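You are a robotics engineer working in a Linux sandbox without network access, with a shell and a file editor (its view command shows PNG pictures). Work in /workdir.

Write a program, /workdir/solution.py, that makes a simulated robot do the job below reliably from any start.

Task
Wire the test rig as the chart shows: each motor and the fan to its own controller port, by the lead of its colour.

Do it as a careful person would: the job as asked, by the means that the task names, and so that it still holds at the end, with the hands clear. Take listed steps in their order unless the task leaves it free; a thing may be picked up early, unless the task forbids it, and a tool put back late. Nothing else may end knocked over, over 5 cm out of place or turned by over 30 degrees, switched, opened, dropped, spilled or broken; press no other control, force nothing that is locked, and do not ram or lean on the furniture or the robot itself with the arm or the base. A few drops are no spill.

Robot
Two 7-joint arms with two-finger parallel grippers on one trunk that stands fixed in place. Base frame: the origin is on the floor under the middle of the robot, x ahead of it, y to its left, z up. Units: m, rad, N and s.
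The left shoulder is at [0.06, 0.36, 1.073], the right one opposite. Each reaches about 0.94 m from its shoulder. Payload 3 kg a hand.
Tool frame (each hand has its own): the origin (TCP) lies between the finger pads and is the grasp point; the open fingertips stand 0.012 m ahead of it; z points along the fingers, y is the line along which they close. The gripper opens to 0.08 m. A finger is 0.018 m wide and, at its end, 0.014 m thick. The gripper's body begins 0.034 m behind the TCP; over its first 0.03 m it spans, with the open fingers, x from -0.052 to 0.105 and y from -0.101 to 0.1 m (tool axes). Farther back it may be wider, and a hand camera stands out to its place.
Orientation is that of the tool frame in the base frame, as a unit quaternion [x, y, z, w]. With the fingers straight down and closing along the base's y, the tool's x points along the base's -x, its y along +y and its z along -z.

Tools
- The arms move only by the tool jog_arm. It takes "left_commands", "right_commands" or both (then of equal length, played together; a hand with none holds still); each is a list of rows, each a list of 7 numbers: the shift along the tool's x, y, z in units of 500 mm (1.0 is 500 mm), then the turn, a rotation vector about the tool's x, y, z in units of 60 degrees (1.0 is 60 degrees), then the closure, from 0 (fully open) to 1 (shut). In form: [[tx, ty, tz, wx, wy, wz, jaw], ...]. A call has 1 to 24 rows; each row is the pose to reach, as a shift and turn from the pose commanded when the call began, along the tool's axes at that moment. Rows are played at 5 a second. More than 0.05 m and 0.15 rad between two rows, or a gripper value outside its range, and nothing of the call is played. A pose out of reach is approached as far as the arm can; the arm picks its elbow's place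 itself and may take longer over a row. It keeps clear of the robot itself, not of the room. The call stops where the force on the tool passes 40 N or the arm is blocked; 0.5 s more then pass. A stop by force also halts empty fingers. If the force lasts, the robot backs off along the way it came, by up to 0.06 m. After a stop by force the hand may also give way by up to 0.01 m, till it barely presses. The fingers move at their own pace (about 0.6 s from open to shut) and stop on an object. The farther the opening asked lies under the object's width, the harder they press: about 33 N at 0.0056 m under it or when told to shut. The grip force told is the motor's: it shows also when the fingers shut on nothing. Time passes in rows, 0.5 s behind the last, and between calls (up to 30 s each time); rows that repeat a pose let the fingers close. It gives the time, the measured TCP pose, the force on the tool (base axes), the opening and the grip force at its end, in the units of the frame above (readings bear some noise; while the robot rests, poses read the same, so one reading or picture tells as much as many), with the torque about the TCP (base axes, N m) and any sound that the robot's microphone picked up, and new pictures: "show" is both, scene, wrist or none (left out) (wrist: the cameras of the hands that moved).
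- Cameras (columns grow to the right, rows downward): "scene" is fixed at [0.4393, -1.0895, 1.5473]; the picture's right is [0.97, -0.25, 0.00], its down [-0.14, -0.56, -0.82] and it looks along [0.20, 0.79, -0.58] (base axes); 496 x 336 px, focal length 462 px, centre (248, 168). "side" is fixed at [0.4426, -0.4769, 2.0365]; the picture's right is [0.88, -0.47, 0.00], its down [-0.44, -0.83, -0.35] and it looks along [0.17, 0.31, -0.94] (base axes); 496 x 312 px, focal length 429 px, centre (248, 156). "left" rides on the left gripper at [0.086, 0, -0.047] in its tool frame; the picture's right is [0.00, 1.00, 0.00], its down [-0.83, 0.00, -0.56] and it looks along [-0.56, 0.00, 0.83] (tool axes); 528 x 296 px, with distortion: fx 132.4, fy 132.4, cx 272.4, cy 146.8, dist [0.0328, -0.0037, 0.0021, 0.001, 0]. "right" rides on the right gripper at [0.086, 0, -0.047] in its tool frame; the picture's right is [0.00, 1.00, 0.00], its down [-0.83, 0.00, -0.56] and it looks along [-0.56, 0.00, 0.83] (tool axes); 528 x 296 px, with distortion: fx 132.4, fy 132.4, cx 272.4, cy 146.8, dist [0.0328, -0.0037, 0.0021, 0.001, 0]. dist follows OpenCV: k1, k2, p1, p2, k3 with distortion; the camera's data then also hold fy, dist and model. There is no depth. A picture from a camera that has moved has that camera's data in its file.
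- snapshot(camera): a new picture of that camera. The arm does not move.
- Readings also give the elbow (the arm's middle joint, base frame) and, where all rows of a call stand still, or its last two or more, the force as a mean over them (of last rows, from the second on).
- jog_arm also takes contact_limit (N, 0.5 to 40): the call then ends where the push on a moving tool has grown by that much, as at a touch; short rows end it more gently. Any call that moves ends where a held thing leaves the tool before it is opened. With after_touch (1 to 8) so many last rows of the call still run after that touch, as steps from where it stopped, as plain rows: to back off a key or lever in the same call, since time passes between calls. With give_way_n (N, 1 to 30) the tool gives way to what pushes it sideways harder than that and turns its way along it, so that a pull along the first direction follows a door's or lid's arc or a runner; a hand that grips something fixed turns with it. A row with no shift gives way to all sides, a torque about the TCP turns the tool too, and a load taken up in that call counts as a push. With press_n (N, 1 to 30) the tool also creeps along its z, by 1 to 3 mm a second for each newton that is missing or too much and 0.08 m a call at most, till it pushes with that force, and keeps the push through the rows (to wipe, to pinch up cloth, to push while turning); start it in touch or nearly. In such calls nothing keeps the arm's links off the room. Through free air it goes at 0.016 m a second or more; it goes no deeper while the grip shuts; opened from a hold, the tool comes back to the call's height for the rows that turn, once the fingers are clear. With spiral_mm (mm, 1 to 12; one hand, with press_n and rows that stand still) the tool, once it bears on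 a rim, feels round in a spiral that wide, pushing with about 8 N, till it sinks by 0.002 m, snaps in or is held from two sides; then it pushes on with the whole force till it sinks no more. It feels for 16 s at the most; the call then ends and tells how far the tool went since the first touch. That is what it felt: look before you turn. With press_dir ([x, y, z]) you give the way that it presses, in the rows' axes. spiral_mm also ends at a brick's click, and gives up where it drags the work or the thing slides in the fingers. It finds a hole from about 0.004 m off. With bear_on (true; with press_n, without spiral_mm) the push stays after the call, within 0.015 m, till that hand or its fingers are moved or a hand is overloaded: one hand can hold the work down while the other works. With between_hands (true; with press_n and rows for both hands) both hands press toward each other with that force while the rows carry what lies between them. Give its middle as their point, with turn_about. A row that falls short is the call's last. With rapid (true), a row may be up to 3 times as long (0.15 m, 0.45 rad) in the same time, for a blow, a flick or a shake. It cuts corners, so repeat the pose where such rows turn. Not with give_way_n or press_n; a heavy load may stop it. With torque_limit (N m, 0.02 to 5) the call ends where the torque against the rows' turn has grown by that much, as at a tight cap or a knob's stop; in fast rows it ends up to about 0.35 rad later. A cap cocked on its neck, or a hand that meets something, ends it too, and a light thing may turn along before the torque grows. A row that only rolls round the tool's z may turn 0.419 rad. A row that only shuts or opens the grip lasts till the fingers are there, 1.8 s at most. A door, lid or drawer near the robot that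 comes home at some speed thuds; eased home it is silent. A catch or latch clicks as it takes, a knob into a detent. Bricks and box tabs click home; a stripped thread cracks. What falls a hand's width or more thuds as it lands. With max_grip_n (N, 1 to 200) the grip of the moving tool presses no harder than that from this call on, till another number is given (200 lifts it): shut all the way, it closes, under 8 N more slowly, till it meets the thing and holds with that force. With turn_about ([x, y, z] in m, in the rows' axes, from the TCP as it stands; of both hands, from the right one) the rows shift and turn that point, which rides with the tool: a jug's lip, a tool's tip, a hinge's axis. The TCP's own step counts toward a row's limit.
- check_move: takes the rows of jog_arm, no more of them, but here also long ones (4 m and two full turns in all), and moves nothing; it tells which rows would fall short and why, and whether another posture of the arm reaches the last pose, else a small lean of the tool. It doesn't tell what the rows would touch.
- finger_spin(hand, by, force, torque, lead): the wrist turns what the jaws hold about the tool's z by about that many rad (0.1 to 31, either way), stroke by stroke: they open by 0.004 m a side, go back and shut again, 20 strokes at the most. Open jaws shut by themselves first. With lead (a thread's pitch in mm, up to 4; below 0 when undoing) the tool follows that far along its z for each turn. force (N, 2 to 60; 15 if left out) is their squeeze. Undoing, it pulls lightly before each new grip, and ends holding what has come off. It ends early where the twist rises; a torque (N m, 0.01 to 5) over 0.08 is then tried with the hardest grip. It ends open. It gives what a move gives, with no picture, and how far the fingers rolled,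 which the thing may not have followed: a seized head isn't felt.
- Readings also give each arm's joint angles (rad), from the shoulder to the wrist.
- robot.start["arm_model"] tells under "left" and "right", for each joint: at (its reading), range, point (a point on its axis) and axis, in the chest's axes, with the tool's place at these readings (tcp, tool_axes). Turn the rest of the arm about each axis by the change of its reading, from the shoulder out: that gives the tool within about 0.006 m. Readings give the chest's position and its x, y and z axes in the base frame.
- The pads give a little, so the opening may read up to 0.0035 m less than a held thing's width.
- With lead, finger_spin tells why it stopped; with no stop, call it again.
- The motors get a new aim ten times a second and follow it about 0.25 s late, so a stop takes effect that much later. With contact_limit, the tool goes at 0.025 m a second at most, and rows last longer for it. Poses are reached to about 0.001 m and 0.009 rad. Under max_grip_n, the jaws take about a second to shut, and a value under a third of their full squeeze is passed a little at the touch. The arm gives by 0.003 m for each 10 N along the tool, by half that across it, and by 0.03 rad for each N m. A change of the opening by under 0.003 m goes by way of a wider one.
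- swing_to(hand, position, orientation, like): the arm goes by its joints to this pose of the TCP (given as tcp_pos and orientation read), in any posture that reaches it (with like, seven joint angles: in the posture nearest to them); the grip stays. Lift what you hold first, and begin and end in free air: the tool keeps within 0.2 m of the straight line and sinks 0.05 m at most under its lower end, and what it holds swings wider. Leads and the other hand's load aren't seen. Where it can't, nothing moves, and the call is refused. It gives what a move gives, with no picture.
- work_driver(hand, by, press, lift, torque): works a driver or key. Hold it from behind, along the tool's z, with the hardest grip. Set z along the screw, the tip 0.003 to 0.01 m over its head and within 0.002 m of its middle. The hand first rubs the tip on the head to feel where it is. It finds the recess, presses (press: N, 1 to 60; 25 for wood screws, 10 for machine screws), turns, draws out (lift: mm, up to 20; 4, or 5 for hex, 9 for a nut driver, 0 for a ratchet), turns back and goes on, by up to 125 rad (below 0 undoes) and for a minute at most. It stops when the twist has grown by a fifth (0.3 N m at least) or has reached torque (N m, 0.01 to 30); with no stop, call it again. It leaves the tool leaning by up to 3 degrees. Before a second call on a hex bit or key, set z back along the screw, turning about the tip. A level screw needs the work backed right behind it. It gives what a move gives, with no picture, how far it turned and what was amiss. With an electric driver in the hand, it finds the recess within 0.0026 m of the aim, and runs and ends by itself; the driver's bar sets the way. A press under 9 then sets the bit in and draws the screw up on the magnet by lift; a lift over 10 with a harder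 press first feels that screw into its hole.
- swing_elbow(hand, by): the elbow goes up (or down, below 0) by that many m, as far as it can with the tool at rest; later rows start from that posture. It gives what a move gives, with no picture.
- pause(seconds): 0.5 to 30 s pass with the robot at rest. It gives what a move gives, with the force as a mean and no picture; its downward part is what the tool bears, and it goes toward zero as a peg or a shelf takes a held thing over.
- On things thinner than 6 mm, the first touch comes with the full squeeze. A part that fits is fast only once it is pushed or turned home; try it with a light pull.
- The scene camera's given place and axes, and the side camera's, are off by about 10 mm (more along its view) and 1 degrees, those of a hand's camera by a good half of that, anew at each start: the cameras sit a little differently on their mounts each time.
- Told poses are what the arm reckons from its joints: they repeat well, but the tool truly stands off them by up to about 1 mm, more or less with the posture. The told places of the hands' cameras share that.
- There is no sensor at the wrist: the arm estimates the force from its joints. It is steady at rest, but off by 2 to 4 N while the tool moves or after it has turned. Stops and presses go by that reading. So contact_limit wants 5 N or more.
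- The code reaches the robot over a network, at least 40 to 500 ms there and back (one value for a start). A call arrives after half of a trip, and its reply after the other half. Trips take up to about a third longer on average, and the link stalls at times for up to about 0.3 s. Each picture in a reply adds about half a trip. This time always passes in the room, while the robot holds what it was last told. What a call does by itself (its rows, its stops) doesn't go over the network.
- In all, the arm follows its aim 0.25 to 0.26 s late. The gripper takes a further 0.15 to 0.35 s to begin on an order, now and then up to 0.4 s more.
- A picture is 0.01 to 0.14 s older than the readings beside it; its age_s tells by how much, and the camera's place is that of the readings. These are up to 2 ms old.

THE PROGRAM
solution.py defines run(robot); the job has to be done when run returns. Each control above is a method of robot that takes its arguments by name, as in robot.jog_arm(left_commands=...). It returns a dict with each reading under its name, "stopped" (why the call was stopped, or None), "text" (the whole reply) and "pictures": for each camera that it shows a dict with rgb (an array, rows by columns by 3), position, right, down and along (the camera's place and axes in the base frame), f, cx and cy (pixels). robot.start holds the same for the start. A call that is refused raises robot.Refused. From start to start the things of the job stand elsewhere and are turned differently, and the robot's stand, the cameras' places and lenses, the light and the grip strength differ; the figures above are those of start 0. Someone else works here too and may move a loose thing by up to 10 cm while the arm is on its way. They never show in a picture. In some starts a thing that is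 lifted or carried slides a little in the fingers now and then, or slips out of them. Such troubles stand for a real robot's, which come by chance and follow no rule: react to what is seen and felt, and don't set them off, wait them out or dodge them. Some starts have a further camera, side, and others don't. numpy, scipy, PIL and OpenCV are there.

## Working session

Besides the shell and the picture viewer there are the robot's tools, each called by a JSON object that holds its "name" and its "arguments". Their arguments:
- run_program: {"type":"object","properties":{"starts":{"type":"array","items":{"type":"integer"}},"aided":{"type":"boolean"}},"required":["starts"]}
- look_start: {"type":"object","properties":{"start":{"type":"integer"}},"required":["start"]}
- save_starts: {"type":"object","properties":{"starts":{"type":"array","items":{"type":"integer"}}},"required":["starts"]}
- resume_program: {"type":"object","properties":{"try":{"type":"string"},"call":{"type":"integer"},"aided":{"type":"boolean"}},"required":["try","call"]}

Start 0 reads:
time_s: 0.0
left_tcp_pos: [0.506, 0.1123, 1.0288]
left_orientation: [0.0, 1.0, 0.0, 0.0]
left_ft_force: [0.0, 0.0, 0.0]
left_ft_torque: [0.0, 0.0, 0.0]
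left_gripper_width: 0.08
left_gripper_force: 0.1
left_joint angles: [0.429, -0.063, 0.077, 2.258, 0.005, 0.944, 0.503]
left_elbow: [0.1139, 0.328, 1.3939]
right_tcp_pos: [0.4361, -0.2825, 1.068]
right_orientation: [0.001, 1.0, 0.0, 0.0]
right_ft_force: [0.0, 0.0, 0.0]
right_ft_torque: [0.0, 0.0, 0.0]
right_gripper_width: 0.08
right_gripper_force: 0.0
right_joint angles: [0.122, -0.503, 0.077, 2.58, 0.042, 1.063, 0.169]
right_elbow: [-0.02, -0.363, 1.3901]
chest position: [-0.0001, -0.0, 1.0731]
chest axes: [[1.0, -0.0004, 0.0], [0.0004, 1.0, 0.0], [0.0, 0.0, 1.0]]
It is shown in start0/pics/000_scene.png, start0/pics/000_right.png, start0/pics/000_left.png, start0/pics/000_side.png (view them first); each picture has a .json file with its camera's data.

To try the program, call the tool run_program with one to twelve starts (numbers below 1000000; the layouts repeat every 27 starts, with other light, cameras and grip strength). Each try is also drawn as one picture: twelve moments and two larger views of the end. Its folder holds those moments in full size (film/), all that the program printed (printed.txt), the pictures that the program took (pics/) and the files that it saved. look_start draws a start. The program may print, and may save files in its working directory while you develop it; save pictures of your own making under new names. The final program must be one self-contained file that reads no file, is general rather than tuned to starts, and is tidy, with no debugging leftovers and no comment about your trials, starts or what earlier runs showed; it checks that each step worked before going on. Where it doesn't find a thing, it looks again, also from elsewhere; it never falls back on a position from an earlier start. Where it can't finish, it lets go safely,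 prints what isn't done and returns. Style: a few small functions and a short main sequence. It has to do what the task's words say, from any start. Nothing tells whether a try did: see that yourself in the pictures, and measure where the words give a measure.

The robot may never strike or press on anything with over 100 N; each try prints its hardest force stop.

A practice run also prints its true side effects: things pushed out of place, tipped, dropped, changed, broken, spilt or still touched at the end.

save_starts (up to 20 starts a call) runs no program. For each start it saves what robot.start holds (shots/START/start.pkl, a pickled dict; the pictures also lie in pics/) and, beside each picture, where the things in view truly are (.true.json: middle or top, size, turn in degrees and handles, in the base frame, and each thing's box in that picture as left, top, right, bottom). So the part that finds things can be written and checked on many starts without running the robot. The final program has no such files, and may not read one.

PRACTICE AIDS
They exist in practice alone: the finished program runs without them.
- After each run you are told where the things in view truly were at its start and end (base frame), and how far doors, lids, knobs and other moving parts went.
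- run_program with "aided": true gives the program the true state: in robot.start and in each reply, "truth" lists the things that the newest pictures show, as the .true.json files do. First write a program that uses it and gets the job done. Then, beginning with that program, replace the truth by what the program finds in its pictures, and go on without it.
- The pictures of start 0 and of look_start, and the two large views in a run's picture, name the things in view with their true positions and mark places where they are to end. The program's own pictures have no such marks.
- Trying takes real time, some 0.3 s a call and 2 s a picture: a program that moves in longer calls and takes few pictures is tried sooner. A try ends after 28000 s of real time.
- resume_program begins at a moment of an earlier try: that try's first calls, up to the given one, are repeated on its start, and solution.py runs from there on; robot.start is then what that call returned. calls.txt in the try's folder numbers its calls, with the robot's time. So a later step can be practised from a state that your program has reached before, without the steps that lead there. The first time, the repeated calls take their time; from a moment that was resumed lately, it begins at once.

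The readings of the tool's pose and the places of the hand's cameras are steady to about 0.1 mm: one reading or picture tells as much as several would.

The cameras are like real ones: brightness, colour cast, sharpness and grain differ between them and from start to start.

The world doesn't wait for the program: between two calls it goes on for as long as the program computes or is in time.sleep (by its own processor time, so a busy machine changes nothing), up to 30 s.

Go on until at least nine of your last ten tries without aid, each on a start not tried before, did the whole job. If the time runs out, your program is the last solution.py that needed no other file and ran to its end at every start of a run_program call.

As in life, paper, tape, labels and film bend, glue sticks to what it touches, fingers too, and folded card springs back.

```bash
cd /workdir; ls -laR . | head -50; cat start0/pics/*.json; nproc; free -g
```

```text
.:
total 16
drwxr-xr-x  4 agent agent 4096 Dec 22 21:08 .
drwxr-xr-x 22 root  root  4096 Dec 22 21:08 ..
drwxr-xr-x  2 agent agent 4096 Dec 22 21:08 pics
drwxr-xr-x  3 agent agent 4096 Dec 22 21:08 start0

./pics:
total 8
drwxr-xr-x 2 agent agent 4096 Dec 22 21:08 .
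drwxr-xr-x 4 agent agent 4096 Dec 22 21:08 ..

./start0:
total 12
drwxr-xr-x 3 agent agent 4096 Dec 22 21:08 .
drwxr-xr-x 4 agent agent 4096 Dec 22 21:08 ..
drwxr-xr-x 2 agent agent 4096 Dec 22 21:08 pics

./start0/pics:
total 1088
drwxr-xr-x 2 agent agent   4096 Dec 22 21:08 .
drwxr-xr-x 3 agent agent   4096 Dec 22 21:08 ..
-rw-r--r-- 1 agent agent    272 Jan  1  1970 000_left.json
-rw-r--r-- 1 agent agent 254349 Jan  1  1970 000_left.png
-rw-r--r-- 1 agent agent    269 Jan  1  1970 000_right.json
-rw-r--r-- 1 agent agent 241734 Jan  1  1970 000_right.png
-rw-r--r-- 1 agent agent    198 Jan  1  1970 000_scene.json
-rw-r--r-- 1 agent agent 288160 Jan  1  1970 000_scene.png
-rw-r--r-- 1 agent agent    198 Jan  1  1970 000_side.json
-rw-r--r-- 1 agent agent 291601 Jan  1  1970 000_side.png
{"position": [0.4204, 0.1122, 1.0759], "right": [0.0017, 1.0, 0.001], "down": [0.8265, -0.0019, 0.5631], "along": [0.5631, -0.0002, -0.8265], "f": 132.4, "cx": 272.4, "cy": 146.8, "fy": 132.4, "dist": [0.0328, -0.0037, 0.0021, 0.001, 0], "model": "radial", "age_s": 0.095}{"position": [0.351, -0.2824, 1.1152], "right": [0.002, 1.0, 0.0013], "down": [0.8264, -0.0024, 0.5631], "along": [0.5631, -0.0, -0.8264], "f": 132.4, "cx": 272.4, "cy": 146.8, "fy": 132.4, "dist": [0.0328, -0.0037, 0.0021, 0.001, 0], "model": "radial", "age_s": 0.088}{"position": [0.4393, -1.0895, 1.5473], "right": [0.9687, -0.2482, 0.0], "down": [-0.1437, -0.5609, -0.8153], "along": [0.2024, 0.7898, -0.579], "f": 461.6, "cx": 248.0, "cy": 168.0, "age_s": 0.079}{"position": [0.4426, -0.4769, 2.0365], "right": [0.8815, -0.4722, 0.0], "down": [-0.4423, -0.8255, -0.3506], "along": [0.1656, 0.309, -0.9365], "f": 428.6, "cx": 248.0, "cy": 156.0, "age_s": 0.085}2
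               total        used        free      shared  buff/cache   available
Mem:               3           0           3           0           0           3
Swap:              0           0           0
```

View /workdir/start0/pics/000_scene.png

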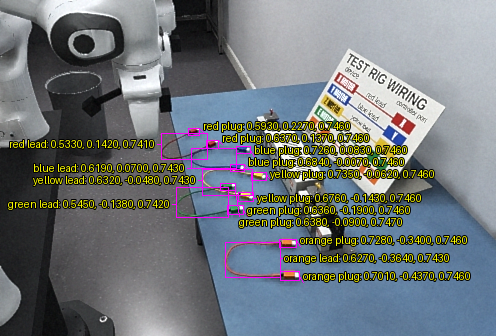

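View /workdir/start0/pics/000_side.png

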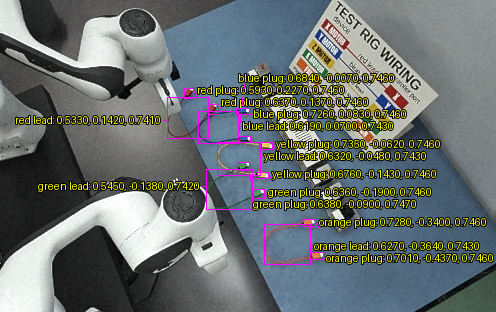

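View /workdir/start0/pics/000_left.png

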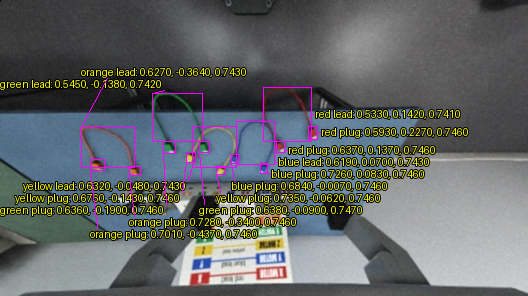

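View /workdir/start0/pics/000_right.png

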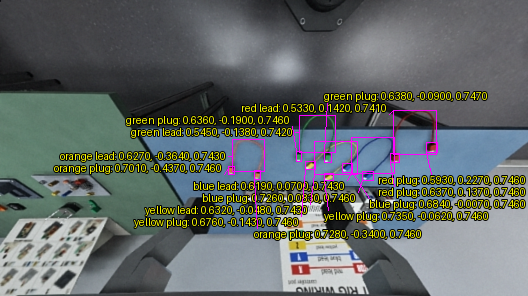

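{"name": "save_starts", "arguments": {"starts": [0,1,2,3,4,5,6,7,8,9,10,11,12,13,14,15,16,17,18,19]}}

```text
shots/0: start.pkl, pics/000_scene.true.json, pics/000_right.true.json, pics/000_left.true.json, pics/000_side.true.json
shots/1: start.pkl, pics/000_scene.true.json, pics/000_right.true.json, pics/000_left.true.json, pics/000_side.true.json
shots/2: start.pkl, pics/000_scene.true.json, pics/000_right.true.json, pics/000_left.true.json, pics/000_side.true.json
shots/3: start.pkl, pics/000_scene.true.json, pics/000_right.true.json, pics/000_left.true.json, pics/000_side.true.json
shots/4: start.pkl, pics/000_scene.true.json, pics/000_right.true.json, pics/000_left.true.json, pics/000_side.true.json
shots/5: start.pkl, pics/000_scene.true.json, pics/000_right.true.json, pics/000_left.true.json, pics/000_side.true.json
shots/6: start.pkl, pics/000_scene.true.json, pics/000_right.true.json, pics/000_left.true.json, pics/000_side.true.json
shots/7: start.pkl, pics/000_scene.true.json, pics/000_right.true.json, pics/000_left.true.json, pics/000_side.true.json
shots/8: start.pkl, pics/000_scene.true.json, pics/000_right.true.json, pics/000_left.true.json, pics/000_side.true.json
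shots/9: start.pkl, pics/000_scene.true.json, pics/000_right.true.json, pics/000_left.true.json, pics/000_side.true.json
shots/10: start.pkl, pics/000_scene.true.json, pics/000_right.true.json, pics/000_left.true.json, pics/000_side.true.json
shots/11: start.pkl, pics/000_scene.true.json, pics/000_right.true.json, pics/000_left.true.json, pics/000_side.true.json
shots/12: start.pkl, pics/000_scene.true.json, pics/000_right.true.json, pics/000_left.true.json, pics/000_side.true.json
shots/13: start.pkl, pics/000_scene.true.json, pics/000_right.true.json, pics/000_left.true.json, pics/000_side.true.json
shots/14: start.pkl, pics/000_scene.true.json, pics/000_right.true.json, pics/000_left.true.json, pics/000_side.true.json
shots/15: start.pkl, pics/000_scene.true.json, pics/000_right.true.json, pics/000_left.true.json, pics/000_side.true.json
shots/16: start.pkl, pics/000_scene.true.json, pics/000_right.true.json, pics/000_left.true.json, pics/000_side.true.json
shots/17: start.pkl, pics/000_scene.true.json, pics/000_right.true.json, pics/000_left.true.json, pics/000_side.true.json
shots/18: start.pkl, pics/000_scene.true.json, pics/000_right.true.json, pics/000_left.true.json, pics/000_side.true.json
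shots/19: start.pkl, pics/000_scene.true.json, pics/000_right.true.json, pics/000_left.true.json, pics/000_side.true.json
```

```bash
cd /workdir; ls -R shots | head -60; cat shots/0/pics/*scene*.true.json
```

```text
shots:
0
1
10
11
12
13
14
15
16
17
18
19
2
3
4
5
6
7
8
9

shots/0:
pics
start.pkl

shots/0/pics:
000_left.json
000_left.png
000_left.true.json
000_right.json
000_right.png
000_right.true.json
000_scene.json
000_scene.png
000_scene.true.json
000_side.json
000_side.png
000_side.true.json

shots/1:
pics
start.pkl

shots/1/pics:
000_left.json
000_left.png
000_left.true.json
000_right.json
000_right.png
000_right.true.json
000_scene.json
000_scene.png
000_scene.true.json
000_side.json
000_side.png
000_side.true.json

shots/10:
pics
{"time_s": 0.0, "things": [{"name": "red lead", "centre": [0.533, 0.142, 0.741], "corners": [[0.506, 0.095, 0.74], [0.621, 0.129, 0.746], [0.577, 0.219, 0.747], [0.483, 0.153, 0.737]], "top_z": 0.747, "box": [161, 133, 207, 159]}, {"name": "red plug", "centre": [0.593, 0.227, 0.746], "size": [0.016, 0.013, 0.041], "yaw": -64.0, "tilt": 90, "foot_top_z": [0.74, 0.753], "box": [188, 128, 199, 135]}, {"name": "red plug", "centre": [0.637, 0.137, 0.746], "size": [0.016, 0.013, 0.041], "yaw": -64.0, "tilt": 90, "foot_top_z": [0.74, 0.753], "box": [206, 140, 218, 148]}, {"name": "blue lead", "centre": [0.619, 0.07, 0.743], "corners": [[0.667, 0.001, 0.746], [0.709, 0.091, 0.746], [0.587, 0.108, 0.742], [0.563, 0.059, 0.742]], "top_z": 0.746, "box": [191, 148, 236, 168]}, {"name": "blue plug", "centre": [0.726, 0.083, 0.746], "size": [0.016, 0.013, 0.041], "yaw": -115.0, "tilt": 90, "foot_top_z": [0.74, 0.753], "box": [236, 146, 250, 153]}, {"name": "blue plug", "centre": [0.684, -0.007, 0.746], "size": [0.016, 0.013, 0.041], "yaw": -115.0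, "tilt": 90, "foot_top_z": [0.74, 0.753], "box": [230, 164, 244, 171]}, {"name": "yellow lead", "centre": [0.632, -0.048, 0.743], "corners": [[0.661, -0.132, 0.746], [0.72, -0.051, 0.746], [0.618, 0.002, 0.742], [0.578, -0.046, 0.742]], "top_z": 0.746, "box": [202, 169, 252, 195]}, {"name": "yellow plug", "centre": [0.735, -0.062, 0.746], "size": [0.016, 0.013, 0.041], "yaw": -126.0, "tilt": 90, "foot_top_z": [0.74, 0.753], "box": [251, 172, 266, 180]}, {"name": "yellow plug", "centre": [0.676, -0.143, 0.746], "size": [0.016, 0.013, 0.041], "yaw": -126.0, "tilt": 90, "foot_top_z": [0.74, 0.753], "box": [238, 192, 253, 201]}, {"name": "green lead", "centre": [0.545, -0.138, 0.742], "corners": [[0.5, -0.167, 0.74], [0.618, -0.189, 0.746], [0.619, -0.09, 0.747], [0.505, -0.105, 0.74]], "top_z": 0.747, "box": [176, 187, 228, 217]}, {"name": "green plug", "centre": [0.638, -0.09, 0.747], "size": [0.016, 0.013, 0.041], "yaw": -91.0, "tilt": 89, "foot_top_z": [0.74, 0.754], "box": [220, 183, 235, 190]}, {"name": "green plug", "centre": [0.636, -0.19, 0.746], "size": [0.016, 0.013, 0.041], "yaw": -91.0, "tilt": 90, "foot_top_z": [0.74, 0.753], "box": [227, 205, 243, 214]}, {"name": "orange lead", "centre": [0.627, -0.364, 0.743], "corners": [[0.683, -0.432, 0.746], [0.71, -0.335, 0.746], [0.603, -0.316, 0.742], [0.578, -0.39, 0.742]], "top_z": 0.746, "box": [225, 242, 280, 277]}, {"name": "orange plug", "centre": [0.728, -0.34, 0.746], "size": [0.016, 0.013, 0.041], "yaw": -106.0, "tilt": 90, "foot_top_z": [0.74, 0.753], "box": [279, 239, 296, 247]}, {"name": "orange plug", "centre": [0.701, -0.437, 0.746], "size": [0.016, 0.013, 0.041], "yaw": -106.0, "tilt": 90, "foot_top_z": [0.74, 0.753], "box": [280, 271, 299, 280]}]}
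```

{"name": "save_starts", "arguments": {"starts": [20,21,22,23,24,25,26,27,28,29,30,31,32,33,34,35,36,37,38,39]}}

```text
shots/20: start.pkl, pics/000_scene.true.json, pics/000_right.true.json, pics/000_left.true.json, pics/000_side.true.json
shots/21: start.pkl, pics/000_scene.true.json, pics/000_right.true.json, pics/000_left.true.json, pics/000_side.true.json
shots/22: start.pkl, pics/000_scene.true.json, pics/000_right.true.json, pics/000_left.true.json, pics/000_side.true.json
shots/23: start.pkl, pics/000_scene.true.json, pics/000_right.true.json, pics/000_left.true.json, pics/000_side.true.json
shots/24: start.pkl, pics/000_scene.true.json, pics/000_right.true.json, pics/000_left.true.json, pics/000_side.true.json
shots/25: start.pkl, pics/000_scene.true.json, pics/000_right.true.json, pics/000_left.true.json, pics/000_side.true.json
shots/26: start.pkl, pics/000_scene.true.json, pics/000_right.true.json, pics/000_left.true.json, pics/000_side.true.json
shots/27: start.pkl, pics/000_scene.true.json, pics/000_right.true.json, pics/000_left.true.json, pics/000_side.true.json
shots/28: start.pkl, pics/000_scene.true.json, pics/000_right.true.json, pics/000_left.true.json, pics/000_side.true.json
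shots/29: start.pkl, pics/000_scene.true.json, pics/000_right.true.json, pics/000_left.true.json, pics/000_side.true.json
shots/30: start.pkl, pics/000_scene.true.json, pics/000_right.true.json, pics/000_left.true.json, pics/000_side.true.json
shots/31: start.pkl, pics/000_scene.true.json, pics/000_right.true.json, pics/000_left.true.json, pics/000_side.true.json
shots/32: start.pkl, pics/000_scene.true.json, pics/000_right.true.json, pics/000_left.true.json, pics/000_side.true.json
shots/33: start.pkl, pics/000_scene.true.json, pics/000_right.true.json, pics/000_left.true.json, pics/000_side.true.json
shots/34: start.pkl, pics/000_scene.true.json, pics/000_right.true.json, pics/000_left.true.json, pics/000_side.true.json
shots/35: start.pkl, pics/000_scene.true.json, pics/000_right.true.json, pics/000_left.true.json, pics/000_side.true.json
shots/36: start.pkl, pics/000_scene.true.json, pics/000_right.true.json, pics/000_left.true.json, pics/000_side.true.json
shots/37: start.pkl, pics/000_scene.true.json, pics/000_right.true.json, pics/000_left.true.json, pics/000_side.true.json
shots/38: start.pkl, pics/000_scene.true.json, pics/000_right.true.json, pics/000_left.true.json, pics/000_side.true.json
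shots/39: start.pkl, pics/000_scene.true.json, pics/000_right.true.json, pics/000_left.true.json, pics/000_side.true.json
```

```bash
cd /workdir; mkdir -p v; cat > mont.py <<'E'
import sys, cv2, numpy as np
def mont(ims, cols, s=1.0):
    ims=[cv2.resize(i,None,fx=s,fy=s,interpolation=cv2.INTER_CUBIC) for i in ims]
    h=max(i.shape[0] for i in ims); w=max(i.shape[1] for i in ims)
    rows=(len(ims)+cols-1)//cols
    o=np.zeros((rows*h,cols*w,3),np.uint8)
    for k,i in enumerate(ims):
        o[k//cols*h:k//cols*h+i.shape[0],k%cols*w:k%cols*w+i.shape[1]]=i
    return o
if __name__=='__main__':
    out,cols,s=sys.argv[1],int(sys.argv[2]),float(sys.argv[3])
    cv2.imwrite(out,mont([cv2.imread(f) for f in sys.argv[4:]],cols,s))
E
python mont.py v/a.png 1 3 shots/0/pics/000_scene.png
python mont.py v/b.png 1 3 shots/0/pics/000_side.png
python mont.py v/c.png 1 3 shots/0/pics/000_left.png
python -c "
import pickle
d=pickle.load(open('shots/0/start.pkl','rb'))
for k,v in d.items():
    if k!='pictures': print(k,':',v)
print({k:v for k,v in d['pictures']['left'].items() if k!='rgb'})
"; python -V; pip list 2>/dev/null
```

```text
stopped : None
text : time_s: 0.0
left_tcp_pos: [0.506, 0.1123, 1.0288]
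left_orientation: [0.0, 1.0, 0.0, 0.0]
left_ft_force: [0.0, 0.0, 0.0]
left_ft_torque: [0.0, 0.0, 0.0]
left_gripper_width: 0.08
left_gripper_force: 0.1
left_joint angles: [0.429, -0.063, 0.077, 2.258, 0.005, 0.944, 0.503]
left_elbow: [0.1139, 0.328, 1.3939]
right_tcp_pos: [0.4361, -0.2825, 1.068]
right_orientation: [0.001, 1.0, 0.0, 0.0]
right_ft_force: [0.0, 0.0, 0.0]
right_ft_torque: [0.0, 0.0, 0.0]
right_gripper_width: 0.08
right_gripper_force: 0.0
right_joint angles: [0.122, -0.503, 0.077, 2.58, 0.042, 1.063, 0.169]
right_elbow: [-0.02, -0.363, 1.3901]
chest position: [-0.0001, -0.0, 1.0731]
chest axes: [[1.0, -0.0004, 0.0], [0.0004, 1.0, 0.0], [0.0, 0.0, 1.0]]
time_s : 0.0
left_tcp_pos : [0.506, 0.1123, 1.0288]
left_orientation : [0.0, 1.0, 0.0, 0.0]
left_ft_force : [0.0, 0.0, 0.0]
left_ft_torque : [0.0, 0.0, 0.0]
left_gripper_width : 0.08
left_gripper_force : 0.1
left_joint angles : [0.429, -0.063, 0.077, 2.258, 0.005, 0.944, 0.503]
left_elbow : [0.1139, 0.328, 1.3939]
right_tcp_pos : [0.4361, -0.2825, 1.068]
right_orientation : [0.001, 1.0, 0.0, 0.0]
right_ft_force : [0.0, 0.0, 0.0]
right_ft_torque : [0.0, 0.0, 0.0]
right_gripper_width : 0.08
right_gripper_force : 0.0
right_joint angles : [0.122, -0.503, 0.077, 2.58, 0.042, 1.063, 0.169]
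right_elbow : [-0.02, -0.363, 1.3901]
chest position : [-0.0001, -0.0, 1.0731]
chest axes : [[1.0, -0.0004, 0.0], [0.0004, 1.0, 0.0], [0.0, 0.0, 1.0]]
arm_model : {'left': {'at': [0.429, -0.06353, 0.07697, 2.25915, 0.00576, 0.9451, 0.50196], 'range': [[-2.86234, 2.86234], [-1.72788, 1.72788], [-2.86234, 2.86234], [0.10472, 3.03687], [-2.86234, 2.86234], [-0.57596, 3.12414], [-3.64774, 2.07694]], 'point': [[0.06, 0.36, 0.0], [0.06, 0.36, 0.0], [0.0418, 0.3683, 0.3154], [0.1138, 0.3284, 0.3206], [0.4288, 0.1549, 0.1628], [0.4288, 0.1549, 0.1628], [0.506, 0.1125, 0.0558]], 'axis': [[0.0, 0.0, -1.0], [0.4159, 0.9094, 0.0], [0.0577, -0.0264, -0.998], [0.4844, 0.8748, 0.0049], [-0.7108, 0.3903, 0.5852], [0.4814, 0.8765, 0.0002], [-0.0007, 0.0001, 1.0]], 'slides': [False, False, False, False, False, False, False], 'tcp': [0.5061, 0.1125, -0.0442], 'tool_axes': [[-1.0, 0.0003, -0.0007], [0.0003, 1.0, -0.0001], [0.0007, -0.0001, -1.0]]}, 'right': {'at': [0.12217, -0.50213, 0.07627, 2.57995, 0.04189, 1.06238, 0.16912], 'range': [[-2.86234, 2.86234], [-1.72788, 1.72788], [-2.86234, 2.86234], [0.10472, 3.03687], [-2.86234, 2.86234], [-0.57596, 3.12414], [-3.64774, 2.07694]], 'point': [[0.06, -0.36, 0.0], [0.06, -0.36, 0.0], [-0.091, -0.3785, 0.277], [-0.0202, -0.3635, 0.3166], [0.3495, -0.297, 0.2019], [0.3495, -0.297, 0.2019], [0.4364, -0.2823, 0.0949]], 'axis': [[0.0, 0.0, 1.0], [-0.1218, 0.9926, 0.0], [-0.4778, -0.0586, 0.8765], [-0.1878, 0.9815, -0.0367], [0.8614, 0.1467, -0.4863], [-0.1679, 0.9858, -0.0001], [0.0005, 0.0, -1.0]], 'slides': [False, False, False, False, False, False, False], 'tcp': [0.4364, -0.2823, -0.0051], 'tool_axes': [[-1.0, 0.0005, -0.0005], [0.0005, 1.0, 0.0], [0.0005, 0.0, -1.0]]}}
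{'position': array([0.4204, 0.1122, 1.0759]), 'right': array([0.0017, 1.    , 0.001 ]), 'down': array([ 0.8265, -0.0019,  0.5631]), 'along': array([ 5.631e-01, -2.000e-04, -8.265e-01]), 'f': 132.4, 'cx': 272.4, 'cy': 146.8, 'fy': 132.4, 'dist': array([ 0.0328, -0.0037,  0.0021,  0.001 ,  0.    ]), 'model': 'radial', 'age_s': 0.095}
Python 3.13.15
```

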